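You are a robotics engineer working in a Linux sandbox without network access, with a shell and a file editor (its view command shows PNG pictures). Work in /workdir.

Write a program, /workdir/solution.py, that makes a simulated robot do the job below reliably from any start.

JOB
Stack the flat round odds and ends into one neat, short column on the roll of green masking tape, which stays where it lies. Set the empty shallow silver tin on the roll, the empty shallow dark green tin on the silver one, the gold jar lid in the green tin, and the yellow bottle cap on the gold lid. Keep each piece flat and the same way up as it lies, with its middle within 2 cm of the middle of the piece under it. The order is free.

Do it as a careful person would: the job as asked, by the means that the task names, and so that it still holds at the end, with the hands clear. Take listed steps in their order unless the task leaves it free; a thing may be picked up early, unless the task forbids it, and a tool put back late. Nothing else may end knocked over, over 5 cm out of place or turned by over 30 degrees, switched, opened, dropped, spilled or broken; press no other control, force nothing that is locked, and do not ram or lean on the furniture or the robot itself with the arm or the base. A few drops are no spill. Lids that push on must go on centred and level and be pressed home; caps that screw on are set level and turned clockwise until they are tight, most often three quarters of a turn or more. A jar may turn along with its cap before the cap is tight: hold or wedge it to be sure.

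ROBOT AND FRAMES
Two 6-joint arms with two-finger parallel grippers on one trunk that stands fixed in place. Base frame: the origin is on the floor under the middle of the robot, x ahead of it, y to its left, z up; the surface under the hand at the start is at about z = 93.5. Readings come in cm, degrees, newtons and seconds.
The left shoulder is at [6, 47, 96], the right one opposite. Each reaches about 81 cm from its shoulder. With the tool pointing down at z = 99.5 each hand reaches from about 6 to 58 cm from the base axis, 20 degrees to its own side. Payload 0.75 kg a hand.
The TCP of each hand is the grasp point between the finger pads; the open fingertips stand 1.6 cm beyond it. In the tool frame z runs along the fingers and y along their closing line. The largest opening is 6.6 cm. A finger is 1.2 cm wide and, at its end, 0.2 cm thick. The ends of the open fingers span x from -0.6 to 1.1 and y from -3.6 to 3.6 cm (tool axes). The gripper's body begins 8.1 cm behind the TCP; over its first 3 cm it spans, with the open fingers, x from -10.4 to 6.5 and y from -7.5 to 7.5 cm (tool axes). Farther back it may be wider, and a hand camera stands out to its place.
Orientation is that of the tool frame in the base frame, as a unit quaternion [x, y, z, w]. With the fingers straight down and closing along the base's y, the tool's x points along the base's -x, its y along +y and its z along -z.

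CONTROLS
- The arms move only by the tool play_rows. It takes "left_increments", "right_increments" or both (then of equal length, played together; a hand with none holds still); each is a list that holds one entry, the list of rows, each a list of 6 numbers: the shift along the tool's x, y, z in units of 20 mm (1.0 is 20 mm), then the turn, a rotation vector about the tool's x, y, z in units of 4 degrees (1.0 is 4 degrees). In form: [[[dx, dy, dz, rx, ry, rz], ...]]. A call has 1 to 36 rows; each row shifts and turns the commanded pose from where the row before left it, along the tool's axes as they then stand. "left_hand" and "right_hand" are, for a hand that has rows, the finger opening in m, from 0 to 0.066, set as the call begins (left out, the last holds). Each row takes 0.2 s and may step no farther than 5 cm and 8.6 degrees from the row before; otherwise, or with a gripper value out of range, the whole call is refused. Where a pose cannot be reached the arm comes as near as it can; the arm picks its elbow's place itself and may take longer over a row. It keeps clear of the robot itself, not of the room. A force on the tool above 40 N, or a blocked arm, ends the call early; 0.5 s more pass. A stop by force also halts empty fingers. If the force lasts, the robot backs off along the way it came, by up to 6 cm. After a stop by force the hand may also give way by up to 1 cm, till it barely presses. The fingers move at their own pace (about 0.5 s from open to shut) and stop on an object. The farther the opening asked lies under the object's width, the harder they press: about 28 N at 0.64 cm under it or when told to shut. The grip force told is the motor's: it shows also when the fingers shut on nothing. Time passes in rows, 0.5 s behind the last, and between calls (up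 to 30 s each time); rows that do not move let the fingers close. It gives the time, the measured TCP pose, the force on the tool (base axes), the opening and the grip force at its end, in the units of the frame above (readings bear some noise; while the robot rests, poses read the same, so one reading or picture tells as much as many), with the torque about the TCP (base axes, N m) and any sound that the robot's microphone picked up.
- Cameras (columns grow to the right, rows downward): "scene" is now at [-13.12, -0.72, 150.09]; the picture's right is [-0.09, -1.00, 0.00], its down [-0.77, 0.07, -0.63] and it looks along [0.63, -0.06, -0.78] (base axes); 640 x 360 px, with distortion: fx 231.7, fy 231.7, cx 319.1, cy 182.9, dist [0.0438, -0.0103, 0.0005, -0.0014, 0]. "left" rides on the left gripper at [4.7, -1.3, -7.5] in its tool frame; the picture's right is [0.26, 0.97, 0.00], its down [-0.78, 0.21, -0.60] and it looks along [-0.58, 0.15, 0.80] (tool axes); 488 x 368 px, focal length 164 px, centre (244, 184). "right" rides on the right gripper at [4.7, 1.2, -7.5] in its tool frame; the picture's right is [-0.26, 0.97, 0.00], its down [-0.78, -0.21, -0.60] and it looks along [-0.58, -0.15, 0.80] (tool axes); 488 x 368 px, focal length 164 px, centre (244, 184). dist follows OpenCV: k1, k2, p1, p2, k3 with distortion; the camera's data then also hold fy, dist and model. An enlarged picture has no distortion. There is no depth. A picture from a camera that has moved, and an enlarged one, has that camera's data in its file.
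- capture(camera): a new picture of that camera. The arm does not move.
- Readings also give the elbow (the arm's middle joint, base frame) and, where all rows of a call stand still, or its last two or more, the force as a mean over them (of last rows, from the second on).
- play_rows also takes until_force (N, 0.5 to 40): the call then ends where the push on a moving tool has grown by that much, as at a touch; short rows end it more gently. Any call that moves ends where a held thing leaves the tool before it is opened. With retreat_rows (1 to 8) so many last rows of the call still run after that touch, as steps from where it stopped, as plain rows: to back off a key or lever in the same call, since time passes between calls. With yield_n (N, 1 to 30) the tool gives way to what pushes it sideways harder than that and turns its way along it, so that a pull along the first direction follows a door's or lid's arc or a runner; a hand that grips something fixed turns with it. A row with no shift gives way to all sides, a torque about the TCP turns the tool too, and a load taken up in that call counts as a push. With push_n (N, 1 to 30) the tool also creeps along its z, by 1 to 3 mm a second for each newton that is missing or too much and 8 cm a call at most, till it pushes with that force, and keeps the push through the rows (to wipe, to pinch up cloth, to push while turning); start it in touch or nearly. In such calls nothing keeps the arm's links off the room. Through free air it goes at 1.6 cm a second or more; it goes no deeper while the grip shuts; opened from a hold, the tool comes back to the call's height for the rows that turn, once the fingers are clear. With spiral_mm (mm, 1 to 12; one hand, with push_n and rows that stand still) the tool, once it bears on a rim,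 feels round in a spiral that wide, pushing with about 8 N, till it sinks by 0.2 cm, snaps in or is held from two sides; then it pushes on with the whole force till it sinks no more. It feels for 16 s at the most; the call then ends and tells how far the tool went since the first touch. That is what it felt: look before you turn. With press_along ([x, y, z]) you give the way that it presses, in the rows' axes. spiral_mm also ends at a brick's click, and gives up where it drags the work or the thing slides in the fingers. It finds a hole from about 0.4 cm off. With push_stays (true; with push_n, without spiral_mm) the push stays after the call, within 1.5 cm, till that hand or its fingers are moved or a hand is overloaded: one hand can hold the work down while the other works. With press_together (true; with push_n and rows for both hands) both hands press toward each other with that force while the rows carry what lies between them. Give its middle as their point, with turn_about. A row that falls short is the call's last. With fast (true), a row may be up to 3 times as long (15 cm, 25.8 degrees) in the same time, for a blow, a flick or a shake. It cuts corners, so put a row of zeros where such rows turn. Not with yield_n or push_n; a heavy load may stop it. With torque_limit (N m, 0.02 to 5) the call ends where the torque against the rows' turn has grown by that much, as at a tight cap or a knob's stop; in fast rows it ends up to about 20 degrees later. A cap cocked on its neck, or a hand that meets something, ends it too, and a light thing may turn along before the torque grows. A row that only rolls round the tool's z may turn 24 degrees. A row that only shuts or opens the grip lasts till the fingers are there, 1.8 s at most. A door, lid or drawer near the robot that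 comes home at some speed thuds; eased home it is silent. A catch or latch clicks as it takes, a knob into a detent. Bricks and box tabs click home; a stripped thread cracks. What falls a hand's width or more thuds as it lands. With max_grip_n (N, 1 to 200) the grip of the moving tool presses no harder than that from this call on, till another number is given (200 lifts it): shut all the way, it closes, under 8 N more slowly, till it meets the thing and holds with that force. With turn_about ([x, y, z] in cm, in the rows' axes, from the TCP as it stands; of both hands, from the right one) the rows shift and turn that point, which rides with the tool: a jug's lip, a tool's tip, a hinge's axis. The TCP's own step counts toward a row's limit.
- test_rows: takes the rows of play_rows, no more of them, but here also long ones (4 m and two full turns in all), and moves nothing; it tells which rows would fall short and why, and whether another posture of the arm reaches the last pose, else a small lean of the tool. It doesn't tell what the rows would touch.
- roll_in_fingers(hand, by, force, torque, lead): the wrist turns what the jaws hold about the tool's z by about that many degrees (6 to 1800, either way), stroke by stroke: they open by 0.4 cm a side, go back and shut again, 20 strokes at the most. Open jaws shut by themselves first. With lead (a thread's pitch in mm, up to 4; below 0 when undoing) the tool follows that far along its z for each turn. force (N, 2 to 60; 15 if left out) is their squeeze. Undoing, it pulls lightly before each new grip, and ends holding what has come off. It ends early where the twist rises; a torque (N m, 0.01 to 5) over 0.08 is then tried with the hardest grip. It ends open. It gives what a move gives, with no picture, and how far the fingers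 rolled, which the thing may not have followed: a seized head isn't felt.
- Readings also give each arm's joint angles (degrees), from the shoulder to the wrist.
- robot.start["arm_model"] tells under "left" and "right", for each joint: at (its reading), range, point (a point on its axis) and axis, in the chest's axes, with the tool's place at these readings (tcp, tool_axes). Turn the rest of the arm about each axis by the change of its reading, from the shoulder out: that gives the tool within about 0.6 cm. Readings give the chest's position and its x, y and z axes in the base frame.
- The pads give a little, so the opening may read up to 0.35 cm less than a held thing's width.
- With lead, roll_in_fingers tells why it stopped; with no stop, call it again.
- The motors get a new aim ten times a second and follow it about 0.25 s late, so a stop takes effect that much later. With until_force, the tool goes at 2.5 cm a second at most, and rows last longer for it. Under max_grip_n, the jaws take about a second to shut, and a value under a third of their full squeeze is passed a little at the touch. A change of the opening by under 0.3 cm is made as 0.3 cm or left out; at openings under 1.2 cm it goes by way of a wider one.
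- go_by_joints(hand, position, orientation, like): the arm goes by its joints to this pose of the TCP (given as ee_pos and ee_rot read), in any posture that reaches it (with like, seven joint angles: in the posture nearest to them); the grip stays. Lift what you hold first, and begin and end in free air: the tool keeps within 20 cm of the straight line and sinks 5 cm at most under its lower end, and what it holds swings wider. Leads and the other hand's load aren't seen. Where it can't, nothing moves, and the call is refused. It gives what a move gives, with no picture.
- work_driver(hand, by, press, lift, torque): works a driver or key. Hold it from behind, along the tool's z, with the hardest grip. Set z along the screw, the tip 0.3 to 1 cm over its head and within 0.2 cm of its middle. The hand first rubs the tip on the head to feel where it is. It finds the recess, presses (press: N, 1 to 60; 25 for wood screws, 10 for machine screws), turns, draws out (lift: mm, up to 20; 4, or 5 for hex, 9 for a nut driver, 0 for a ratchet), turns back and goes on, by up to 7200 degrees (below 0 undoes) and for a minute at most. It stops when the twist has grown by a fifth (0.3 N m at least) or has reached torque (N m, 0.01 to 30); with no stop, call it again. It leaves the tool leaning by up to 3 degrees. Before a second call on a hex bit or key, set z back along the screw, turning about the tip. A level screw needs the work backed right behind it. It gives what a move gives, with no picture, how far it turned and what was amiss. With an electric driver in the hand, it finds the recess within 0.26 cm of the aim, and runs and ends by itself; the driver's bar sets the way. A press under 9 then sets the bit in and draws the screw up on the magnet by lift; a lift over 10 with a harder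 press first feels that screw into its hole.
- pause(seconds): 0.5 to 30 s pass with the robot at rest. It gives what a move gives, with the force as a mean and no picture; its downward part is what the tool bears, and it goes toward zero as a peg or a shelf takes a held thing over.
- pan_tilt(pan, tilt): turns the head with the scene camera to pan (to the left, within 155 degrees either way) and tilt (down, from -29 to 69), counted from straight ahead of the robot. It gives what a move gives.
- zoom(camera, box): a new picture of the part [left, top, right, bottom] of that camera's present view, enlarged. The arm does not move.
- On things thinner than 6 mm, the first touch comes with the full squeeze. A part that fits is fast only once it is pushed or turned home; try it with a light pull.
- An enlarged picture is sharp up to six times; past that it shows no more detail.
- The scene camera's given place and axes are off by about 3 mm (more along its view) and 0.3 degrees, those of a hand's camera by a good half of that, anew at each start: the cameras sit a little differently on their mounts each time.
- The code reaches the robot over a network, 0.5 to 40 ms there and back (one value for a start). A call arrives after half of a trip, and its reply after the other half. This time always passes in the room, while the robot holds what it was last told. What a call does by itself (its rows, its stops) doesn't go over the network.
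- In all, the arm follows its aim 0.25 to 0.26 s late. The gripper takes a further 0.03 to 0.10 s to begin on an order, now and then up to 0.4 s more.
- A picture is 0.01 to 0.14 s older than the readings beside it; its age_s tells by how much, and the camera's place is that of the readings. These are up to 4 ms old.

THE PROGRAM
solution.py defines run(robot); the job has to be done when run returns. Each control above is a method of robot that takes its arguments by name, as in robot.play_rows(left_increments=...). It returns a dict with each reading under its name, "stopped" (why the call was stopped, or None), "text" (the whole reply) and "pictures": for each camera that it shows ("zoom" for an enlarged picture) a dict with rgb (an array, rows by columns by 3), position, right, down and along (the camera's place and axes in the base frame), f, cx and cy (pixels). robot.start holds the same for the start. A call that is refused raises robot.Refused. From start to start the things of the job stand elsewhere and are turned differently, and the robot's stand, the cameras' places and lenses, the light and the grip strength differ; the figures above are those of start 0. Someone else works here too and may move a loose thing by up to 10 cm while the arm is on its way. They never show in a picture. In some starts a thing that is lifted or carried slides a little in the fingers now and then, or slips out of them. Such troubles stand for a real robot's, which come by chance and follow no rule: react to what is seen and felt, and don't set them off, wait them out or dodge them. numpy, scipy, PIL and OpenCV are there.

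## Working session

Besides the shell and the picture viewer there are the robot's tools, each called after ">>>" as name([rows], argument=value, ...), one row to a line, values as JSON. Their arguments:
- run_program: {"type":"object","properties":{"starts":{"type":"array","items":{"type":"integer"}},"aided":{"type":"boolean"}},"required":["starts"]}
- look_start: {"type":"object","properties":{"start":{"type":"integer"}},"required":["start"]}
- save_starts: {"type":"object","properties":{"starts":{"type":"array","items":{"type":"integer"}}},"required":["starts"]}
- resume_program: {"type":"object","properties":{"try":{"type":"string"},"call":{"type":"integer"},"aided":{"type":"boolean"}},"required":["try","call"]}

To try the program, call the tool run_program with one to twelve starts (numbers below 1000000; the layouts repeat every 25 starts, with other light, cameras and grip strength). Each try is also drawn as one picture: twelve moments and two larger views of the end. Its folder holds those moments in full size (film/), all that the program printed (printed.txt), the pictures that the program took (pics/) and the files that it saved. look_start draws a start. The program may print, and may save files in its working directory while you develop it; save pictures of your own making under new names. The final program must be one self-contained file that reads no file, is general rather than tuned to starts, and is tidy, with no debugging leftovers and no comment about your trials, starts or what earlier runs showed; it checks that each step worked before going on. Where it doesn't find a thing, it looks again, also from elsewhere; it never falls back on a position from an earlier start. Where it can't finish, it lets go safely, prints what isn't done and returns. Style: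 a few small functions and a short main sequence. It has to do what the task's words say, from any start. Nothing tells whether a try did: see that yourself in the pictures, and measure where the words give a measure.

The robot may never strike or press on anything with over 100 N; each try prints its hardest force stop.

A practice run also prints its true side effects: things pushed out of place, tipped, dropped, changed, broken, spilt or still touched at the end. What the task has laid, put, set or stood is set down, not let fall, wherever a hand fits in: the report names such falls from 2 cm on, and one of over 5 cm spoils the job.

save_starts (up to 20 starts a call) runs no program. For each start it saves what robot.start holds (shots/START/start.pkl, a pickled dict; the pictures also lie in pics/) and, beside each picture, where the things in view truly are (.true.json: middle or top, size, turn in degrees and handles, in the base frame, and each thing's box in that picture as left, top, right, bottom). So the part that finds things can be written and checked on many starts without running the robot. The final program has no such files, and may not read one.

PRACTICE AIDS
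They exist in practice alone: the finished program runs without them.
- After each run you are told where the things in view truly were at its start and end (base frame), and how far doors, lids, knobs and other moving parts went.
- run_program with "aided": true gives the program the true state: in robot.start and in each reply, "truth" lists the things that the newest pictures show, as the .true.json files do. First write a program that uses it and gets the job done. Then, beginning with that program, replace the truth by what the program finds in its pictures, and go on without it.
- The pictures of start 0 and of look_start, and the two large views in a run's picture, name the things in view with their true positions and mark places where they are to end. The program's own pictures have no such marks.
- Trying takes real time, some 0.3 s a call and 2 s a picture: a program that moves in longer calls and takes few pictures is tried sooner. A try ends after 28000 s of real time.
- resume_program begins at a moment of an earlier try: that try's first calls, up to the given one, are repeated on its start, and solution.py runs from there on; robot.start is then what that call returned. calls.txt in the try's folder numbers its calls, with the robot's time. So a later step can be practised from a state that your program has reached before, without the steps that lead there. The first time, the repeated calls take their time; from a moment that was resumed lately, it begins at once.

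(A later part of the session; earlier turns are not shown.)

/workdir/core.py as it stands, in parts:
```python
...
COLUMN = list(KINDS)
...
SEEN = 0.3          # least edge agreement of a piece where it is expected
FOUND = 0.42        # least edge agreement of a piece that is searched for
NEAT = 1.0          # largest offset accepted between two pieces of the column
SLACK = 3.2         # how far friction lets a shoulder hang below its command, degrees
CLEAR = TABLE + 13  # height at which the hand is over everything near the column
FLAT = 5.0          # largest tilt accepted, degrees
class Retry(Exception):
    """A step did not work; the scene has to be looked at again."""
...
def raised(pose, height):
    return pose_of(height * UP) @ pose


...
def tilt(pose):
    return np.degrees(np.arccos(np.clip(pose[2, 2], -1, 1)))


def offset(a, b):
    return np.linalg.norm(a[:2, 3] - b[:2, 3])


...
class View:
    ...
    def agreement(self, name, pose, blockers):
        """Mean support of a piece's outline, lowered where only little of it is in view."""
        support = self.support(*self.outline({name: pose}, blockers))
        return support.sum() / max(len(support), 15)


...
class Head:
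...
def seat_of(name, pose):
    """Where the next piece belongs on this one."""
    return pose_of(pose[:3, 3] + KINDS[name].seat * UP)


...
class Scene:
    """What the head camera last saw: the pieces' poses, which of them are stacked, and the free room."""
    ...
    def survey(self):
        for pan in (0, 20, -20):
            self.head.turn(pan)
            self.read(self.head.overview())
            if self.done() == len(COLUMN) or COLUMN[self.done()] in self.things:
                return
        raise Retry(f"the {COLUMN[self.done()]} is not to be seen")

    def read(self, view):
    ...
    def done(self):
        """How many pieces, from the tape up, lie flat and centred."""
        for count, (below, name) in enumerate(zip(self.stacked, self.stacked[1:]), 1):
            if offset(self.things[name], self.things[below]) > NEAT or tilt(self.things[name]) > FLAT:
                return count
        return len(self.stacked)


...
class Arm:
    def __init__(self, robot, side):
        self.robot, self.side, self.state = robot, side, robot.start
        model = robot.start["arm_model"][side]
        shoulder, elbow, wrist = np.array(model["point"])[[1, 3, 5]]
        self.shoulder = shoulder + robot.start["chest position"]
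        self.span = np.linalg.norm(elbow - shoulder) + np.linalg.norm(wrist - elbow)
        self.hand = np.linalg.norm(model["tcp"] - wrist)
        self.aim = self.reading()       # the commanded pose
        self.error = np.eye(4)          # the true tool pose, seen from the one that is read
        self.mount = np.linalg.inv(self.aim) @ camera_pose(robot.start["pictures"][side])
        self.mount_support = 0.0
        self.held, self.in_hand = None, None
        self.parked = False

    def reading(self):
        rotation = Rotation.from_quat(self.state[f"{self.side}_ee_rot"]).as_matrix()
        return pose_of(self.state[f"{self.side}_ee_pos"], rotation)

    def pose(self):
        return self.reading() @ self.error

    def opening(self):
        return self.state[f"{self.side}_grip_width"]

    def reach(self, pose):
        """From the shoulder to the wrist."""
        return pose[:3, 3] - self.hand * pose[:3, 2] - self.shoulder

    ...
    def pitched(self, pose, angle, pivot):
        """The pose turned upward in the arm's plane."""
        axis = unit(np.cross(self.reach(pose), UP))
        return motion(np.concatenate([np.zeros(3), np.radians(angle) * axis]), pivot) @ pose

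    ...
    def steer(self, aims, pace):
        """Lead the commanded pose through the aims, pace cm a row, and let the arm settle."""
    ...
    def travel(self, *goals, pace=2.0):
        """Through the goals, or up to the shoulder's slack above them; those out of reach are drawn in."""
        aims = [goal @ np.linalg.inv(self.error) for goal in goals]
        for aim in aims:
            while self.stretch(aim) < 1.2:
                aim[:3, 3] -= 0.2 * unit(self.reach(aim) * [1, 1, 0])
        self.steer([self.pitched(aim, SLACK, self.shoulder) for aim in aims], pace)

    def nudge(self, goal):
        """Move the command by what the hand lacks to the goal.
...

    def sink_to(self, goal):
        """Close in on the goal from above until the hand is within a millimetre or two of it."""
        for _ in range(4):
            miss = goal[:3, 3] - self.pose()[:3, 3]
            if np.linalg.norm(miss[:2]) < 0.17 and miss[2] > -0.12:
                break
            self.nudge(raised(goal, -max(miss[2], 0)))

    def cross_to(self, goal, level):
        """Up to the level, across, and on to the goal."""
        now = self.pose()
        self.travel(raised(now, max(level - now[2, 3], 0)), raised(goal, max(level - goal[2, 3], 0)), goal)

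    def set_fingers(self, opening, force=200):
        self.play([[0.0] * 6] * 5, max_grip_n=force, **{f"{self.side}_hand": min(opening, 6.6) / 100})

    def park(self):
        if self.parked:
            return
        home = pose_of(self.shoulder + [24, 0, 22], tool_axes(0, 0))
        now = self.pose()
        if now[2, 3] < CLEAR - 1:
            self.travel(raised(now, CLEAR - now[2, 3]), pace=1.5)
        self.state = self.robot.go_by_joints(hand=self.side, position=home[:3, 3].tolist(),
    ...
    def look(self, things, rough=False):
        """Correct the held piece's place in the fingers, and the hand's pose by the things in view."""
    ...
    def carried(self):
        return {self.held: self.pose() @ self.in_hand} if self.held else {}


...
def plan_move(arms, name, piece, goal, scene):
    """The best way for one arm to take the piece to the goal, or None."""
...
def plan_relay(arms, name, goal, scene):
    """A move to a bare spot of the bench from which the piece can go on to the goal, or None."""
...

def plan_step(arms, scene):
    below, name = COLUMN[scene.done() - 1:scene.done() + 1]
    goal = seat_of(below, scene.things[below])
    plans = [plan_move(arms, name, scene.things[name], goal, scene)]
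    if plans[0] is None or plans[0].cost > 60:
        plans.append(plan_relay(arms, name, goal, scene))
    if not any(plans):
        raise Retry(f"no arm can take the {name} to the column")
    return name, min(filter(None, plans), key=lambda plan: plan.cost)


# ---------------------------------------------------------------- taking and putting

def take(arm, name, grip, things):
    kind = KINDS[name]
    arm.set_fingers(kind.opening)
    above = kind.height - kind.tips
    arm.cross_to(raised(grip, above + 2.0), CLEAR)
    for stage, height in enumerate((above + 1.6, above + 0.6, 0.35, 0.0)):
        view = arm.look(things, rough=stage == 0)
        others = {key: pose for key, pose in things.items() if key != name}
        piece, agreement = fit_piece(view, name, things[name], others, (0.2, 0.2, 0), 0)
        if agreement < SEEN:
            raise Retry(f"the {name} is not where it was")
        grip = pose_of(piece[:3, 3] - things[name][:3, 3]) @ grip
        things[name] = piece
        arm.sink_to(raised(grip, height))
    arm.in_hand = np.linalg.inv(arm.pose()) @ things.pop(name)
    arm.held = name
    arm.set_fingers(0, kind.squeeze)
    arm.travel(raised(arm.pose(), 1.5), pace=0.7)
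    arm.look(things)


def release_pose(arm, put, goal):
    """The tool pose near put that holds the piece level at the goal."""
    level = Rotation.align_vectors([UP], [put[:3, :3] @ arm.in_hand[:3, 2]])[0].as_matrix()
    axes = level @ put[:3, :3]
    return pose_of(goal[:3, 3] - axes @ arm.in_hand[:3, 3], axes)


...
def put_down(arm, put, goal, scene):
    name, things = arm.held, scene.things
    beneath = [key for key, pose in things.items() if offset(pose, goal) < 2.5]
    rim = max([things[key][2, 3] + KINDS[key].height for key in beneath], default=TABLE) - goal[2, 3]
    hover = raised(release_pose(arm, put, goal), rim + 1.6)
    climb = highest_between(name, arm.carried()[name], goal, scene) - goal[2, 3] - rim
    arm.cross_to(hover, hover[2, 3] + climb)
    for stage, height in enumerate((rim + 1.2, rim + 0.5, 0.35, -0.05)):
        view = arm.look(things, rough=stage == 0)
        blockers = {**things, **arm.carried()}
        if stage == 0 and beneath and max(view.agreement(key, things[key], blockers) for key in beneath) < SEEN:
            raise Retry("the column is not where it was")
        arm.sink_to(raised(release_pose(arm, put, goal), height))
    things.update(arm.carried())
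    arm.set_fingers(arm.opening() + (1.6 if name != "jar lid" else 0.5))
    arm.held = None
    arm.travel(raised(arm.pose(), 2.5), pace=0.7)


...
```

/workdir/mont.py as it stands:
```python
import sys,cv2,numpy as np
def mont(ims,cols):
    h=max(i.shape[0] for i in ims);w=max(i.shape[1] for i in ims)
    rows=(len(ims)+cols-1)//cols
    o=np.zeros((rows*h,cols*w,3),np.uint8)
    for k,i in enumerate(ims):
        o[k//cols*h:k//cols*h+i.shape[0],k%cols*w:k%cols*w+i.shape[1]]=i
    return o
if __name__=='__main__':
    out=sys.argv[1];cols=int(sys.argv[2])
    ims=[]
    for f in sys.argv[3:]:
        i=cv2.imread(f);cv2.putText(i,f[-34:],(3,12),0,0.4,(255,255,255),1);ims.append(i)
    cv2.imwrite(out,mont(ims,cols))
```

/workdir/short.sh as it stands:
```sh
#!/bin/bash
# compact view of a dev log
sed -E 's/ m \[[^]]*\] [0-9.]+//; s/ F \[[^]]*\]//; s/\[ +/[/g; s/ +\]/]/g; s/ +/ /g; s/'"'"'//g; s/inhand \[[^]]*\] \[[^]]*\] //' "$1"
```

```bash
cd /workdir && python3 - <<'EOF'
s = open('core.py').read()
s = s.replace('SLACK = 3.2 ', 'SLACK = 3.5 ')
s = s.replace('''NEAT = 1.0          # largest offset accepted between two pieces of the column
''', '''NEAT = 1.0          # largest offset accepted for the top piece of the column
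CENTRED = 1.6       # largest offset accepted for a piece that already bears others
''')
s = s.replace('''            if offset(self.things[name], self.things[below]) > NEAT or tilt(self.things[name]) > FLAT:
''', '''            limit = NEAT if name == self.stacked[-1] else CENTRED
            if offset(self.things[name], self.things[below]) > limit or tilt(self.things[name]) > FLAT:
''')
a = s.index('    def sink_to(self'); b = s.index('    def set_fingers')
s = s[:a] + '''    def sink_to(self, goal):
        """Close in on the goal from above until the hand is within a millimetre or two of it."""
        for _ in range(4):
            miss = goal[:3, 3] - self.pose()[:3, 3]
            if np.linalg.norm(miss[:2]) < 0.18 and miss[2] > -0.13:
                break
            self.nudge(raised(goal, -max(miss[2], 0)))

    def touch_down(self, goal):
        """Lower the hand a little past the goal, then take back what it presses with."""
        self.nudge(raised(goal, -0.15))
        self.steer([raised(self.aim, max(self.pose()[2, 3] - goal[2, 3] + 0.15, 0))], 0.5)

    def cross_to(self, goal, level):
        """Up to the level, across and on to the goal, leaving the shoulder ready to go down."""
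        now = self.pose()
        self.travel(raised(now, max(level - now[2, 3], 0)), raised(goal, max(level - goal[2, 3], 0)), goal)
        slack = self.aim[2, 3] - self.reading()[2, 3] - 0.7
        if slack > 0.3:
            angle = np.degrees(slack / np.linalg.norm(goal[:3, 3] - self.shoulder))
            self.steer([self.pitched(self.aim, -angle, self.shoulder)], 0.7)

''' + s[b:]

a = s.index('def plan_step'); b = s.index('# ---------------------------------------------------------------- taking and putting')
s = s[:a] + '''def plan_step(arms, scene):
    """The piece to move next and how: onto the column, or off it if a piece under it lies wrong."""
    done = scene.done()
    name = COLUMN[max(done, len(scene.stacked) - 1)]
    goal = seat_of(COLUMN[done - 1], scene.things[COLUMN[done - 1]])
    direct = plan_move(arms, name, scene.things[name], goal, scene) if name == COLUMN[done] else None
    plans = [direct] if direct and direct.cost < 60 else [direct, plan_relay(arms, name, goal, scene)]
    if not any(plans):
        raise Retry(f"no arm can take the {name} to the column")
    return name, min(filter(None, plans), key=lambda plan: plan.cost)


''' + s[b:]

s = s.replace('''    arm.in_hand = np.linalg.inv(arm.pose()) @ things.pop(name)
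    arm.held = name
    arm.set_fingers(0, kind.squeeze)
''', '''    arm.in_hand = np.linalg.inv(arm.pose()) @ things.pop(name)
    arm.held, arm.taken_at = name, (arm.pose(), arm.error)
    arm.set_fingers(0, kind.squeeze)
    if not arm.holds():
        raise Retry(f"the fingers missed the {name}")
''')
s = s.replace('''        self.held, self.in_hand = None, None
''', '''        self.held, self.in_hand, self.taken_at = None, None, None
''')
s = s.replace('''    def reach(self, pose):''', '''    def holds(self):
        return self.held is not None and self.opening() > 0.1

    def reach(self, pose):''')
a = s.index('    for stage, height in enumerate((rim + 1.2'); 
s = s[:a] + '''    for stage, height in enumerate((rim + 1.3, *([rim + 0.5] if rim > 0.3 else []), 0.5)):
        view = arm.look(things, rough=stage == 0)
        blockers = {**things, **arm.carried()}
        if stage == 0 and beneath and max(view.agreement(key, things[key], blockers) for key in beneath) < SEEN:
            raise Retry("the column is not where it was")
        arm.sink_to(raised(release_pose(arm, put, goal), height))
    arm.look(things)
    arm.touch_down(release_pose(arm, put, goal))
    let_go(arm)


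def let_go(arm):
    arm.set_fingers(arm.opening() + (0.5 if arm.held == "jar lid" else 1.6))
    arm.held = None
    arm.travel(raised(arm.pose(), 2.5), pace=0.7)


def withdraw(arm):
    """Set whatever the hand still holds back where it came from, and park the arm."""
    if arm.holds():
        grip, arm.error = arm.taken_at
        arm.cross_to(raised(grip, 2.0), max(arm.pose()[2, 3], grip[2, 3]) + 1.5)
        arm.sink_to(raised(grip, 0.6))
        arm.touch_down(grip)
        let_go(arm)
    arm.held = None
    arm.park()


def run(robot):
    arms = [Arm(robot, side) for side in ("left", "right")]
    scene = Scene(Head(robot))
    for _ in range(10):
        try:
            for arm in arms:
                withdraw(arm)
            scene.survey()
            if scene.done() == len(COLUMN):
                print("The column is complete.")
                return
            name, plan = plan_step(arms, scene)
            take(plan.arm, name, plan.take, scene.things)
            put_down(plan.arm, plan.put, plan.goal, scene)
        except (Retry, robot.Refused) as trouble:
            print("Looking again:", trouble)
    for arm in arms:
        withdraw(arm)
    print("Not done:", ", ".join(COLUMN[scene.done():]))
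'''
open('core.py', 'w').write(s)
EOF
cat core.py tail.py > solution.py; python3 -c "import solution"
```

```text
(no output)
```

>>> run_program(starts=[3,7,17,8,0,9], aided=true)

```text
start 3: the program ran to its end; ended at 250 s after 177 calls; force stops 0; side effects: none; picture: runs/010_start3/film.png
truly, at the start (base frame, cm): tin of key leads middle [48.6, 39.7, 94.5], turned 108.0 degrees; masking tape middle [47.0, 15.0, 94.7], turned -90.0 degrees; green tin middle [45.5, -14.8, 94.5], turned -163.0 degrees; lid middle [38.0, 23.0, 94.2], turned -90.0 degrees; lid middle [38.0, 7.0, 94.1], turned -90.0 degrees; polishing rag middle [41.2, 69.5, 93.8], its own corners [[30.1, 78.2, 93.8], [32.8, 58.5, 94.1], [52.3, 61.1, 93.9], [49.9, 80.5, 93.8]], 100% lying open; white keytop middle [65.0, -45.5, 95.6], turned -90.0 degrees; white keytop middle [65.0, -49.0, 95.6], turned -90.0 degrees; white keytop middle [65.0, -42.0, 95.6], turned -90.0 degrees; white keytop middle [65.0, -52.5, 95.6], turned -90.0 degrees; white keytop middle [65.0, -38.5, 95.6], turned -90.0 degrees; white keytop middle [65.0, -56.0, 95.6], turned -90.0 degrees; white keytop middle [65.0, -59.5, 95.6], turned -90.0 degrees; white keytop middle [65.0, -35.0, 95.6], turned -90.0 degrees; keytop rack middle [64.7, -49.0, 95.0], turned -90.0 degrees; white keytop middle [65.0, -63.0, 95.6], turned -90.0 degrees
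truly, at the end (base frame, cm): tin of key leads middle [47.0, 15.0, 97.0], turned 82.0 degrees; masking tape middle [47.0, 15.0, 94.7], turned -90.0 degrees; green tin middle [46.9, 15.1, 99.0], turned -138.0 degrees; lid middle [46.9, 15.0, 99.1], turned -91.0 degrees; lid middle [46.9, 14.9, 100.5], turned -82.0 degrees; polishing rag middle [41.2, 69.5, 93.8], its own corners [[30.1, 78.2, 93.8], [32.8, 58.5, 94.1], [52.3, 61.1, 93.9], [49.9, 80.5, 93.8]], 100% lying open; white keytop middle [65.0, -45.5, 95.6], turned -90.0 degrees; white keytop middle [65.0, -49.0, 95.6], turned -90.0 degrees; white keytop middle [65.0, -42.0, 95.6], turned -90.0 degrees; white keytop middle [65.0, -52.5, 95.6], turned -90.0 degrees; white keytop middle [65.0, -38.5, 95.6], turned -90.0 degrees; white keytop middle [65.0, -56.0, 95.6], turned -90.0 degrees; sanding block middle [60.0, 63.0, 95.0], turned -10.0 degrees; white keytop middle [65.0, -35.0, 95.6], turned -90.0 degrees; white keytop middle [65.0, -59.5, 95.6], turned -90.0 degrees; keytop rack middle [64.7, -49.0, 95.0], turned -90.0 degrees
truly, parts that move: kitchen scale tare button slides from 0 (shut) to 2 (open) mm: -0 at the start, -0 to -0 on the way, -0 at the end; glue pot switch turns from -14 (shut) to 14 (open) degrees: -14 at the start, -14 to -14 on the way, -14 at the end; jacket thermometer needle turns from 0 (shut) to 270 (open) degrees: 0 at the start, 0 to 0 on the way, 0 at the end
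The column is complete.

start 7: the program ran to its end; ended at 238 s after 168 calls; force stops 0; side effects: none; picture: runs/010_start7/film.png
truly, at the start (base frame, cm): tin of key leads middle [43.9, 15.5, 94.5], turned 61.0 degrees; masking tape middle [47.0, -15.0, 94.7], turned -90.0 degrees; green tin middle [37.4, -33.2, 94.5], turned 26.0 degrees; lid middle [38.0, -7.0, 94.2], turned -90.0 degrees; lid middle [38.0, -23.0, 94.1], turned -90.0 degrees; loose bare key middle [55.5, -32.3, 97.3], turned -90.0 degrees; loose bare key middle [58.8, -32.3, 97.3], turned -90.0 degrees; key cradle middle [58.8, -33.5, 95.1], turned -90.0 degrees; loose bare key middle [62.1, -32.3, 97.3], turned -90.0 degrees; glue pot switch middle [66.4, -21.7, 98.2], turned to -14.0 degrees (shut -14.0, open 14.0); kitchen scale tare button middle [58.4, 7.5, 95.4], slid to -0.0 (shut 0.0, open 0.2); mixing cup middle [62.0, -4.0, 97.8], turned -90.0 degrees; electric glue pot middle [75.7, -20.0, 99.7], turned -90.0 degrees; polishing rag middle [41.2, 39.5, 93.8], its own corners [[30.1, 48.2, 93.8], [32.8, 28.5, 94.1], [52.3, 31.1, 93.9], [49.9, 50.4, 93.8]], 100% lying open; white keytop middle [65.0, -65.0, 95.6], turned -90.0 degrees; glue pot liner middle [77.5, -20.0, 105.6], turned -90.0 degrees
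truly, at the end (base frame, cm): tin of key leads middle [47.0, -14.9, 97.0], turned 35.0 degrees; masking tape middle [47.0, -15.0, 94.7], turned -90.0 degrees; green tin middle [46.5, -14.6, 99.0], turned 38.0 degrees; lid middle [46.4, -14.6, 99.1], turned -103.0 degrees; lid middle [46.6, -14.7, 100.5], turned -88.0 degrees; polishing rag middle [41.2, 39.5, 93.8], its own corners [[30.1, 48.2, 93.8], [32.8, 28.5, 94.1], [52.3, 31.1, 93.9], [49.9, 50.4, 93.8]], 100% lying open; loose bare key middle [55.5, -32.3, 97.3], turned -90.0 degrees; loose bare key middle [58.8, -32.3, 97.3], turned -90.0 degrees; key cradle middle [58.8, -33.5, 95.1], turned -90.0 degrees; sanding block middle [60.0, 33.0, 95.0], turned -10.0 degrees; loose bare key middle [62.1, -32.3, 97.3], turned -90.0 degrees; white keytop middle [65.0, -65.0, 95.6], turned -90.0 degrees; white keytop middle [65.0, -68.5, 95.6], turned -90.0 degrees
truly, parts that move: glue pot switch turns from -14 (shut) to 14 (open) degrees: -14 at the start, -14 to -14 on the way, -14 at the end; kitchen scale tare button slides from 0 (shut) to 2 (open) mm: -0 at the start, -0 to -0 on the way, -0 at the end
The column is complete.

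start 17: the program ran to its end; ended at 293 s after 218 calls; force stops 0; side effects: none; picture: runs/010_start17/film.png
truly, at the start (base frame, cm): tin of key leads middle [35.4, 43.6, 94.5], turned -136.0 degrees; masking tape middle [47.0, 20.0, 94.7], turned -90.0 degrees; green tin middle [32.9, 2.7, 94.5], turned -94.0 degrees; lid middle [38.0, 28.0, 94.2], turned -90.0 degrees; lid middle [38.0, 12.0, 94.1], turned -90.0 degrees; kitchen scale tare button middle [58.4, 42.5, 95.4], slid to -0.0 (shut 0.0, open 0.2); mixing cup middle [62.0, 31.0, 97.8], turned -90.0 degrees; kitchen scale middle [67.0, 48.0, 94.4], turned -90.0 degrees; white keytop middle [65.0, -47.5, 95.6], turned -90.0 degrees; white keytop middle [65.0, -44.0, 95.6], turned -90.0 degrees; white keytop middle [65.0, -51.0, 95.6], turned -90.0 degrees; white keytop middle [65.0, -40.5, 95.6], turned -90.0 degrees; white keytop middle [65.0, -54.5, 95.6], turned -90.0 degrees; white keytop middle [65.0, -37.0, 95.6], turned -90.0 degrees; polishing rag middle [41.2, 74.5, 93.8], its own corners [[30.1, 83.2, 93.8], [32.8, 63.5, 94.1], [52.3, 66.1, 93.9], [49.9, 85.5, 93.8]], 100% lying open; white keytop middle [65.0, -58.0, 95.6], turned -90.0 degrees
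truly, at the end (base frame, cm): tin of key leads middle [47.2, 19.9, 97.0], turned -162.0 degrees; masking tape middle [47.1, 19.9, 94.7], turned -90.0 degrees; green tin middle [47.4, 20.1, 99.0], turned -74.0 degrees; lid middle [47.2, 19.9, 99.1], turned -92.0 degrees; lid middle [47.3, 19.7, 100.5], turned -73.0 degrees; polishing rag middle [41.2, 74.5, 93.8], its own corners [[30.1, 83.2, 93.8], [32.8, 63.5, 94.1], [52.3, 66.1, 93.9], [49.9, 85.5, 93.8]], 100% lying open; white keytop middle [65.0, -47.5, 95.6], turned -90.0 degrees; white keytop middle [65.0, -44.0, 95.6], turned -90.0 degrees; white keytop middle [65.0, -51.0, 95.6], turned -90.0 degrees; white keytop middle [65.0, -40.5, 95.6], turned -90.0 degrees; white keytop middle [65.0, -54.5, 95.6], turned -90.0 degrees; mixing cup middle [62.0, 31.0, 97.8], turned -90.0 degrees; white keytop middle [65.0, -37.0, 95.6], turned -90.0 degrees; white keytop middle [65.0, -58.0, 95.6], turned -90.0 degrees; white keytop middle [65.0, -33.5, 95.6], turned -90.0 degrees; keytop rack middle [64.7, -44.0, 95.0], turned -90.0 degrees
truly, parts that move: kitchen scale tare button slides from 0 (shut) to 2 (open) mm: -0 at the start, -0 to -0 on the way, -0 at the end; glue pot switch turns from -14 (shut) to 14 (open) degrees: -14 at the start, -14 to -14 on the way, -14 at the end
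Looking again: the green tin is not where it was
The column is complete.

start 8: the program ran to its end; ended at 198 s after 141 calls; force stops 0; side effects: none; picture: runs/010_start8/film.png
truly, at the start (base frame, cm): tin of key leads middle [46.5, 44.8, 94.5], turned -170.0 degrees; masking tape middle [52.0, 15.0, 94.7], turned -90.0 degrees; green tin middle [51.8, -8.3, 94.5], turned -164.0 degrees; lid middle [43.0, 23.0, 94.2], turned -90.0 degrees; lid middle [43.0, 7.0, 94.1], turned -90.0 degrees; mixing cup middle [67.0, 26.0, 97.8], turned -90.0 degrees; white keytop middle [70.0, -45.5, 95.6], turned -90.0 degrees; white keytop middle [70.0, -49.0, 95.6], turned -90.0 degrees; white keytop middle [70.0, -42.0, 95.6], turned -90.0 degrees; white keytop middle [70.0, -52.5, 95.6], turned -90.0 degrees; white keytop middle [70.0, -38.5, 95.6], turned -90.0 degrees; white keytop middle [70.0, -56.0, 95.6], turned -90.0 degrees; white keytop middle [70.0, -35.0, 95.6], turned -90.0 degrees; white keytop middle [70.0, -59.5, 95.6], turned -90.0 degrees
truly, at the end (base frame, cm): tin of key leads middle [52.0, 15.0, 97.0], turned 159.0 degrees; masking tape middle [52.0, 15.0, 94.7], turned -90.0 degrees; green tin middle [52.5, 15.1, 99.0], turned -133.0 degrees; lid middle [52.7, 14.9, 99.1], turned -91.0 degrees; lid middle [52.8, 14.9, 100.5], turned -79.0 degrees; polishing rag middle [46.2, 69.5, 93.8], its own corners [[35.1, 78.2, 93.8], [37.8, 58.5, 94.1], [57.3, 61.1, 93.9], [54.9, 80.5, 93.8]], 100% lying open; white keytop middle [70.0, -45.5, 95.6], turned -90.0 degrees; white keytop middle [70.0, -49.0, 95.6], turned -90.0 degrees; white keytop middle [70.0, -42.0, 95.6], turned -90.0 degrees; white keytop middle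 [70.0, -52.5, 95.6], turned -90.0 degrees; sanding block middle [65.0, 63.0, 95.0], turned -10.0 degrees; white keytop middle [70.0, -38.5, 95.6], turned -90.0 degrees; white keytop middle [70.0, -56.0, 95.6], turned -90.0 degrees
truly, parts that move: kitchen scale tare button slides from 0 (shut) to 2 (open) mm: -0 at the start, -0 to -0 on the way, -0 at the end; glue pot switch turns from -14 (shut) to 14 (open) degrees: -14 at the start, -14 to -14 on the way, -14 at the end
The column is complete.

start 0: the program ran to its end; ended at 339 s after 235 calls; force stops 0; side effects: none; picture: runs/010_start0/film.png
truly, at the start (base frame, cm): tin of key leads middle [39.4, 30.5, 94.5], turned 86.0 degrees; masking tape middle [47.0, 5.0, 94.7], turned -90.0 degrees; green tin middle [34.0, -17.5, 94.5], turned -65.0 degrees; lid middle [38.0, 13.0, 94.2], turned -90.0 degrees; lid middle [38.0, -3.0, 94.1], turned -90.0 degrees; loose bare key middle [55.5, -12.3, 97.3], turned -90.0 degrees; kitchen scale tare button middle [58.4, 27.5, 95.4], slid to -0.0 (shut 0.0, open 0.2); mixing cup middle [62.0, 16.0, 97.8], turned -90.0 degrees; loose bare key middle [58.8, -12.3, 97.3], turned -90.0 degrees; key cradle middle [58.8, -13.5, 95.1], turned -90.0 degrees; loose bare key middle [62.1, -12.3, 97.3], turned -90.0 degrees; glue pot switch middle [66.4, -1.7, 98.2], turned to -14.0 degrees (shut -14.0, open 14.0); kitchen scale middle [67.0, 33.0, 94.4], turned -90.0 degrees
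truly, at the end (base frame, cm): tin of key leads middle [47.1, 5.1, 97.0], turned 62.0 degrees; masking tape middle [47.0, 5.1, 94.7], turned -90.0 degrees; green tin middle [47.5, 5.3, 99.0], turned -78.0 degrees; lid middle [47.8, 5.2, 99.1], turned -89.0 degrees; lid middle [47.8, 5.1, 100.5], turned -88.0 degrees; polishing rag middle [41.2, 59.5, 93.8], its own corners [[30.1, 68.2, 93.8], [32.8, 48.5, 94.1], [52.3, 51.1, 93.9], [49.9, 70.5, 93.8]], 100% lying open; sanding block middle [60.0, 53.0, 95.0], turned -10.0 degrees; white keytop middle [65.0, -48.5, 95.6], turned -90.0 degrees; white keytop middle [65.0, -45.0, 95.6], turned -90.0 degrees; white keytop middle [65.0, -52.0, 95.6], turned -90.0 degrees; white keytop middle [65.0, -55.5, 95.6], turned -90.0 degrees; white keytop middle [65.0, -59.0, 95.6], turned -90.0 degrees; white keytop middle [65.0, -62.5, 95.6], turned -90.0 degrees; keytop rack middle [64.7, -59.0, 95.0], turned -90.0 degrees; white keytop middle [65.0, -66.0, 95.6], turned -90.0 degrees
truly, parts that move: kitchen scale tare button slides from 0 (shut) to 2 (open) mm: -0 at the start, -0 to -0 on the way, -0 at the end; glue pot switch turns from -14 (shut) to 14 (open) degrees: -14 at the start, -14 to -14 on the way, -14 at the end
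Looking again: the fingers missed the silver tin
Looking again: the silver tin is not where it was
Looking again: the silver tin is not where it was
Looking again: the silver tin is not where it was
The column is complete.

start 9: the program ran to its end; ended at 214 s after 151 calls; force stops 0; side effects: none; picture: runs/010_start9/film.png
truly, at the start (base frame, cm): tin of key leads middle [51.5, 21.6, 94.5], turned 25.0 degrees; masking tape middle [52.0, 0.0, 94.7], turned -90.0 degrees; green tin middle [43.0, -27.4, 94.5], turned 2.0 degrees; lid middle [43.0, 8.0, 94.2], turned -90.0 degrees; lid middle [43.0, -8.0, 94.1], turned -90.0 degrees; polishing rag middle [46.2, 54.5, 93.8], its own corners [[35.1, 63.2, 93.8], [37.8, 43.5, 94.1], [57.3, 46.1, 93.9], [54.9, 65.5, 93.8]], 100% lying open; loose bare key middle [60.5, -17.3, 97.3], turned -90.0 degrees; loose bare key middle [63.8, -17.3, 97.3], turned -90.0 degrees; key cradle middle [63.8, -18.5, 95.1], turned -90.0 degrees; loose bare key middle [67.1, -17.3, 97.3], turned -90.0 degrees; sanding block middle [65.0, 48.0, 95.0], turned -10.0 degrees; glue pot switch middle [71.4, -6.7, 98.2], turned to -14.0 degrees (shut -14.0, open 14.0); safety goggles middle [75.6, 91.0, 99.7], turned -70.0 degrees
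truly, at the end (base frame, cm): tin of key leads middle [52.0, -0.2, 97.0], turned 2.0 degrees; masking tape middle [52.0, 0.0, 94.7], turned -90.0 degrees; green tin middle [52.0, 0.0, 99.0], turned 7.0 degrees; lid middle [52.0, -0.2, 99.1], turned -79.0 degrees; lid middle [52.0, 0.0, 100.5], turned -105.0 degrees; polishing rag middle [46.2, 54.5, 93.8], its own corners [[35.1, 63.2, 93.8], [37.8, 43.5, 94.1], [57.3, 46.1, 93.9], [54.9, 65.5, 93.8]], 100% lying open; sanding block middle [65.0, 48.0, 95.0], turned -10.0 degrees; white keytop middle [70.0, -50.0, 95.6], turned -90.0 degrees; white keytop middle [70.0, -53.5, 95.6], turned -90.0 degrees; white keytop middle [70.0, -57.0, 95.6], turned -90.0 degrees
truly, parts that move: glue pot switch turns from -14 (shut) to 14 (open) degrees: -14 at the start, -14 to -14 on the way, -14 at the end; kitchen scale tare button slides from 0 (shut) to 2 (open) mm: -0 at the start, -0 to -0 on the way, -0 at the end
Looking again: the silver tin is not where it was
The column is complete.
```

```bash
cd /workdir && ./short.sh runs/010_start0/dev.txt | awk '/PLAN green/{exit} 1' | grep -vE "colour|nudge|travel" | sed -E 's/, lid: \(.*//; s/ green \[.*//' | cut -c1-200 | head -48
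```

```text
survey#7 stacked 2 done 1 tape [47.64 5.16 93.5] t0 0.78 silver [46.66 5.03 96.01] t8 0.64
 truth {silver: ([39.4, 30.5, 94.5], 0), tape: ([47.0, 5.0, 94.7], 0), green: ([34.0, -17.5, 94.5], 0)
PLAN silver tin left cost 3 take [43.17 2.13 98.03] [-45.62 26.06] put [44.52 2.24 98.53] [-45.14 20.] goal [47.64 5.16 96.]
 fingers#8 [3.] -> 3.0 0.1 moved [-0.1 0.06 -0.02]
 look#11 E [-0.25 0.71 0.17] [-0.13 0.03 1.07] {tape: 0.78, silver: 0.24, green: 0.73, cap: 0.62} 
 look#14 E [-0.29 0.77 0.22] [0.38 0.24 1.16] {tape: 0.79, silver: 0.23, green: 0.68, cap: 0.54} 
 look#16 E [-0.41 0.8 0.17] [0.59 1.83 1.21] {tape: 0.72, silver: 0.27, green: 0.54, cap: 0.64} 
 look#18 E [-0.27 0.73 0.17] [0.26 0.5 1.15] {tape: 0.76, silver: 0.24, green: 0.15, lid: 0.15, cap: 0.6} 
 fingers#20 [0 200] -> 0.0 22.4 moved [0.02 -0.07 -0.06]
RETRY the fingers missed the silver tin
survey#27 stacked 2 done 1 tape [47.63 5.16 93.5] t0 0.77 silver [46.66 5.04 96.01] t8 0.65
 truth {silver: ([39.4, 30.5, 94.5], 0), tape: ([47.0, 5.0, 94.7], 0), green: ([34.0, -17.5, 94.5], 0)
PLAN silver tin left cost 3 take [43.17 2.14 98.03] [-45.63 25.95] put [44.51 2.24 98.53] [-45.15 20.] goal [47.63 5.16 96.]
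 fingers#28 [3.] -> 3.0 0.0 moved [-0.11 0.04 -0.03]
 look#30 E [-0.25 0.65 0.13] [-0.41 -0.09 0.95] {tape: 0.77, silver: 0.28, green: 0.74, cap: 0.69} 
 look#33 E [-0.21 0.59 0.04] [-0.99 -0.85 1.05] {tape: 0.63, silver: 0.27, green: 0.74, cap: 0.62} 
RETRY the silver tin is not where it was
survey#40 stacked 2 done 1 tape [47.63 5.16 93.5] t0 0.79 silver [46.65 5.03 96.01] t8 0.66
 truth {silver: ([39.4, 30.5, 94.5], 0), tape: ([47.0, 5.0, 94.7], 0), green: ([34.0, -17.5, 94.5], 0)
PLAN silver tin left cost 3 take [43.17 2.13 98.04] [-45.63 25.99] put [44.51 2.24 98.53] [-45.15 20.] goal [47.63 5.16 96.]
 fingers#41 [3.] -> 3.0 0.1 moved [-0.13 0.03 -0.06]
 look#44 E [-0.27 0.69 0.15] [-0.25 0.12 0.97] {tape: 0.78, silver: 0.27, green: 0.75, cap: 0.68} 
 look#47 E [-0.21 0.59 0.05] [-0.96 -0.75 1.23] {tape: 0.64, silver: 0.27, green: 0.65, cap: 0.62} 
RETRY the silver tin is not where it was
survey#54 stacked 2 done 1 tape [47.63 5.15 93.5] t0 0.78 silver [46.65 5.04 96.01] t8 0.64
 truth {silver: ([39.4, 30.5, 94.5], 0), tape: ([47.0, 5.0, 94.7], 0), green: ([34.0, -17.5, 94.5], 0)
PLAN silver tin left cost 3 take [43.17 2.14 98.03] [-45.63 25.92] put [44.51 2.24 98.53] [-45.16 20.] goal [47.63 5.15 96.]
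 fingers#55 [3.] -> 3.0 0.1 moved [-0.16 0.04 -0.05]
 look#57 E [-0.28 0.67 0.16] [-0.19 0.22 0.93] {tape: 0.77, silver: 0.26, green: 0.79, cap: 0.68} 
 look#60 E [-0.18 0.6 0.] [-0.8 -0.81 1.32] {tape: 0.63, silver: 0.24, green: 0.67, cap: 0.64} 
RETRY the silver tin is not where it was
survey#67 stacked 1 done 1 tape [47.7 5.16 93.5] t0 0.71 silver [39.95 30.86 93.5] t0 0.66
 truth {silver: ([39.4, 30.5, 94.5], 0), tape: ([47.0, 5.0, 94.7], 0), green: ([34.0, -17.5, 94.5], 0)
PLAN silver tin left cost 3 take [37.99 27.06 96.03] [-25.44 20.] put [44.58 2.24 98.53] [-45.1 20.] goal [47.7 5.16 96.]
 fingers#68 [3.] -> 3.0 0.0 moved [-0.16 0. 0.01]
 look#70 E [-0.34 0.62 0.12] [-0.38 0.42 0.87] {tape: 0.26, silver: 0.6, lid: 0.72, cap: 0.76} 
 look#72 E [-0.3 0.63 0.12] [-0.3 -0.08 0.94] {silver: 0.58, lid: 0.76, cap: 0.39} 
 look#74 E [-0.32 0.64 0.18] [-0.34 -0.17 0.86] {silver: 0.57, lid: 0.67, cap: 0.12} 
 look#76 E [-0.3 0.65 0.19] [-0.3 -0.07 1.09] {silver: 0.55, lid: 0.63} 
 fingers#78 [0 200] -> 0.32 28.2 moved [0.04 0.03 -0.08]
 look#80 E [-0.28 0.45 0.11] [-0.8 0.4 0.47] {tape: 0.8, lid: 0.71, cap: 0.04, silver: 0.57} HELD [39.54 30.93 95.84] tilt 0.8 w 0.32 true ([39.2, 30.7, 96.7], 1)
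 look#82 E [-0.39 0.82 0.19] [0.34 0.68 0.89] {tape: 0.77, green: 0.74, cap: 0.56, silver: 0.53} HELD [47.99 5.57 100.42] tilt 4.5 w 0.27 true ([47.2, 5.5, 101.3], 5)
 look#84 E [-0.33 0.76 0.12] [0.2 0.32 1.03] {tape: 0.71, green: 0.72, cap: 0.5, silver: 0.61} HELD [47.67 5.22 97.44] tilt 2.1 w 0.27 true ([47.0, 5.0, 98.3], 2)
 look#87 E [-0.33 0.73 0.12] [0.1 0.19 1.36] {tape: 0.73, green: 0.7, cap: 0.46, silver: 0.57} HELD [47.59 5. 96.49] tilt 1.3 w 0.27 true ([47.1, 4.8, 97.4], 1)
 fingers#90 [1.87] -> 1.89 0.0 moved [-0. 0.02 0.1]
survey#98 stacked 2 done 2 tape [47.62 5.15 93.5] t0 0.75 silver [47.81 5.17 96.] t1 0.54
 truth {silver: ([47.1, 5.0, 97.0], 0), tape: ([47.0, 5.0, 94.7], 0), green: ([34.0, -17.5, 94.5], 0)
```

```bash
cd /workdir && for d in runs/010_*; do echo $d; ./short.sh $d/dev.txt | grep -E "colour .* True|^survey" | sed -E 's/^(survey#[0-9]+ stacked . done .).*/\1/' | awk '/colour/{a=a" |"$0; next} {print $1,$3,a; a=""}' | sed 's/colour //g; s/ True//g; s/ tin//g' | sed -E 's/\] \[[^]]*\]/]/g' | tr '\n' ';' | cut -c1-700; echo; done
```

```text
runs/010_start0
survey#7 2  | silver [-0.31 0. -0.02];survey#27 2  | silver [-0.32 0. -0.02];survey#40 2  | silver [-0.32 0. -0.02];survey#54 2  | silver [-0.32 0.01 -0.03];survey#67 1  | silver [-0.32 0. -0.03];survey#98 2  | silver [-0.43 -0.13 -0.16];survey#134 3  | green [-0.75 -0.48 -0.05];survey#167 3  | green [-0.75 -0.48 -0.06];survey#200 4  | jar lid [-0.9 0.1 0.62];survey#235 5  | jar lid [-0.73 0.09 1.1] | bottle cap [-0.15 0.06 1.34];

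runs/010_start17
survey#7 1 ;survey#39 2  | silver [-0.43 -0.09 -0.16];survey#49 2  | silver [-0.42 -0.09 -0.15];survey#83 3  | green [-0.73 -0.43 -0.06];survey#115 3  | green [-0.74 -0.43 -0.06];survey#149 3  | green [-0.74 -0.44 -0.06];survey#184 4  | jar lid [-0.84 0.12 0.55];survey#218 5  | jar lid [-0.67 0.08 0.96] | bottle cap [-0.29 -0.09 1.05];

runs/010_start3
survey#7 1 ;survey#40 2  | silver [-0.41 -0.12 -0.15];survey#76 2  | silver [-0.41 -0.12 -0.15];survey#110 3  | green [-0.75 -0.47 -0.05];survey#143 4  | jar lid [-0.84 0.1 0.62];survey#177 5  | jar lid [-0.71 0.09 1.15] | bottle cap [-0.14 0.05 1.33];

runs/010_start7
survey#7 1  | silver [-0.33 0.01 -0.01];survey#39 1  | silver [-0.33 0.01 -0.01];survey#71 2  | silver [-0.46 -0.11 -0.13];survey#102 3  | green [-0.77 -0.47 -0.05];survey#137 4  | jar lid [-0.88 0.11 0.65];survey#168 5  | jar lid [-0.82 0.1 1.11] | bottle cap [-0.15 0.06 1.3];

runs/010_start8
survey#7 1 ;survey#40 2  | silver [-0.47 -0.12 -0.16];survey#74 3  | green [-0.74 -0.48 -0.06];survey#108 4  | jar lid [-0.87 0.1 0.59];survey#141 5  | jar lid [-0.72 0.09 1.08] | bottle cap [-0.11 0.05 1.21];

runs/010_start9
survey#7 1 ;survey#17 1 ;survey#48 2  | silver [-0.47 -0.11 -0.14];survey#82 3  | green [-0.74 -0.47 -0.06];survey#119 4  | jar lid [-0.89 0.1 0.64];survey#151 5  | jar lid [-0.72 0.09 1.07] | bottle cap [-0.16 0.04 1.35];
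```

```bash
cd /workdir && for d in runs/010_*; do echo $d; ./short.sh $d/dev.txt | grep -E "^PLAN" | cut -c1-130; done; python3 mont.py view/a.png 3 runs/010_start0/d007.jpg runs/010_start17/d007.jpg runs/010_start9/d007.jpg; python3 -c "
import cv2; a=cv2.imread('view/a.png'); cv2.imwrite('view/a.png', cv2.resize(a,None,fx=.36,fy=.36,interpolation=cv2.INTER_AREA))"
```

```text
runs/010_start0
PLAN silver tin left cost 3 take [43.17 2.13 98.03] [-45.62 26.06] put [44.52 2.24 98.53] [-45.14 20.] goal [47.64 5.16 96.]
PLAN silver tin left cost 3 take [43.17 2.14 98.03] [-45.63 25.95] put [44.51 2.24 98.53] [-45.15 20.] goal [47.63 5.16 96.]
PLAN silver tin left cost 3 take [43.17 2.13 98.04] [-45.63 25.99] put [44.51 2.24 98.53] [-45.15 20.] goal [47.63 5.16 96.]
PLAN silver tin left cost 3 take [43.17 2.14 98.03] [-45.63 25.92] put [44.51 2.24 98.53] [-45.16 20.] goal [47.63 5.15 96.]
PLAN silver tin left cost 3 take [37.99 27.06 96.03] [-25.44 20.] put [44.58 2.24 98.53] [-45.1 20.] goal [47.7 5.16 96.]
PLAN green tin right cost 29 take [37.69 -20.53 95.99] [55.85 40.] put [50.19 1.57 100.49] [41.28 40.] goal [47.81 5.17 98.]
PLAN green tin left cost 5 take [44.65 3.44 100.48] [-44.18 26.07] put [44.73 2.29 100.54] [-44.96 25.] goal [47.93 5.14 98.]
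PLAN jar lid left cost 5 take [38.35 13.38 96.19] [-46.11 25.] put [48.17 5.49 101.09] [-44.55 25.] goal [48.35 5.32 98.4]
PLAN bottle cap left cost 8 take [38.37 -2.8 95.64] [-46.94 25.] put [48.4 5.6 102.04] [-44.32 25.] goal [48.58 5.43 99.9]
runs/010_start17
PLAN silver tin left cost 0 take [34.08 39.04 95.96] [-7.48 10.] put [43.85 16.28 98.46] [-34.07 10.] goal [46.16 19.87 96.]
PLAN green tin left cost 5 take [35.91 4.68 95.96] [-59.49 10.] put [48.57 23.32 100.46] [-34.15 10.] goal [46.09 19.84 98.]
PLAN green tin left cost 6 take [40.11 1.25 96.] [-57.6 15.] put [48.46 23.35 100.5] [-34.19 15.] goal [46.08 19.81 98.]
PLAN green tin left cost 0 take [43.64 16.22 100.51] [-34.3 10.16] put [44.79 16.37 100.46] [-33.37 10.] goal [47.05 19.99 98.]
PLAN green tin left cost 0 take [45.12 16.77 100.48] [-32.78 10.] put [44.02 16.24 100.46] [-33.99 10.] goal [46.33 19.84 98.]
PLAN jar lid left cost 0 take [37.25 27.72 96.11] [-31.71 10.] put [46.58 19.92 101.01] [-33.74 10.] goal [46.5 19.98 98.4]
PLAN bottle cap left cost 1 take [37.26 11.79 95.56] [-48.42 10.] put [46.6 19.77 101.96] [-33.87 10.] goal [46.52 19.83 99.9]
runs/010_start3
PLAN silver tin left cost 0 take [48.17 35.28 95.96] [-9.94 10.] put [44.65 11.38 98.46] [-38.01 10.] goal [47.2 14.8 96.]
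PLAN green tin right cost 23 take [42.85 -11.62 95.96] [39.04 10.] put [35.64 -0.36 95.96] [53.14 10.] goal [39. -3. 93.5]
PLAN green tin left cost 0 take [35.87 0.92 95.96] [-52.59 10.] put [44.59 11.39 100.46] [-38.04 10.] goal [47.14 14.82 98.]
PLAN jar lid left cost 0 take [38.21 22.72 96.11] [-37.02 10.] put [47.29 14.8 101.01] [-37.95 10.] goal [47.21 14.86 98.4]
PLAN bottle cap left cost 5 take [38.48 7.6 95.56] [-50.51 10.] put [47.28 14.69 101.96] [-38.06 10.] goal [47.2 14.75 99.9]
runs/010_start7
PLAN silver tin left cost 27 take [40.66 12.28 96.] [-40.06 15.] put [39.72 0.27 96.] [-49.94 15.] goal [43. 3. 93.5]
PLAN silver tin right cost 6 take [39.36 5.38 96.04] [53.56 25.] put [43.68 -11.68 98.54] [38.39 25.] goal [46.53 -14.87 96.]
PLAN green tin right cost 0 take [35.17 -29.06 95.96] [24.41 10.] put [43.82 -11.4 100.46] [38.54 10.] goal [46.4 -14.8 98.]
PLAN jar lid right cost 4 take [37.53 -6.82 96.11] [51.87 10.] put [46.48 -14.76 101.01] [38.52 10.] goal [46.4 -14.83 98.4]
PLAN bottle cap right cost 0 take [37.59 -22.79 95.56] [37.44 10.] put [46.49 -14.78 101.96] [38.5 10.] goal [46.41 -14.84 99.9]
runs/010_start8
PLAN silver tin left cost 1 take [46.25 40.75 96.] [-2.81 15.] put [49.7 11.81 98.5] [-34.48 15.] goal [52.13 15.32 96.]
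PLAN green tin left cost 38 take [47.77 -9.48 95.95] [-60.18 45.] put [49.05 12.18 100.45] [-34.54 45.] goal [52.04 15.31 98.]
PLAN jar lid left cost 2 take [42.87 23.34 96.18] [-32.69 20.] put [52.5 15.43 101.08] [-34.17 20.] goal [52.61 15.36 98.4]
PLAN bottle cap left cost 2 take [42.99 7.43 95.63] [-46.94 20.] put [52.63 15.21 102.03] [-34.28 20.] goal [52.74 15.13 99.9]
runs/010_start9
PLAN silver tin left cost 17 take [48.09 17.09 96.02] [-30.65 35.] put [47.6 -2.87 98.52] [-56.52 35.] goal [51.43 -0.91 96.]
PLAN silver tin left cost 21 take [42.77 23.44 96.02] [-27.03 35.] put [47.6 -2.87 98.52] [-56.52 35.] goal [51.42 -0.91 96.]
PLAN green tin right cost 21 take [43.98 -32.3 96.02] [27.2 35.] put [53.53 -4.71 100.52] [35.39 35.] goal [51.44 -0.95 98.]
PLAN jar lid left cost 23 take [42.04 7.56 96.14] [-57.68 40.] put [51.06 -0.46 101.04] [-46.48 40.] goal [51.46 -0.88 98.4]
PLAN bottle cap right cost 21 take [42.11 -9.35 95.59] [56.31 40.] put [51.02 -1.47 101.99] [45.33 40.] goal [51.43 -1.06 99.9]
```

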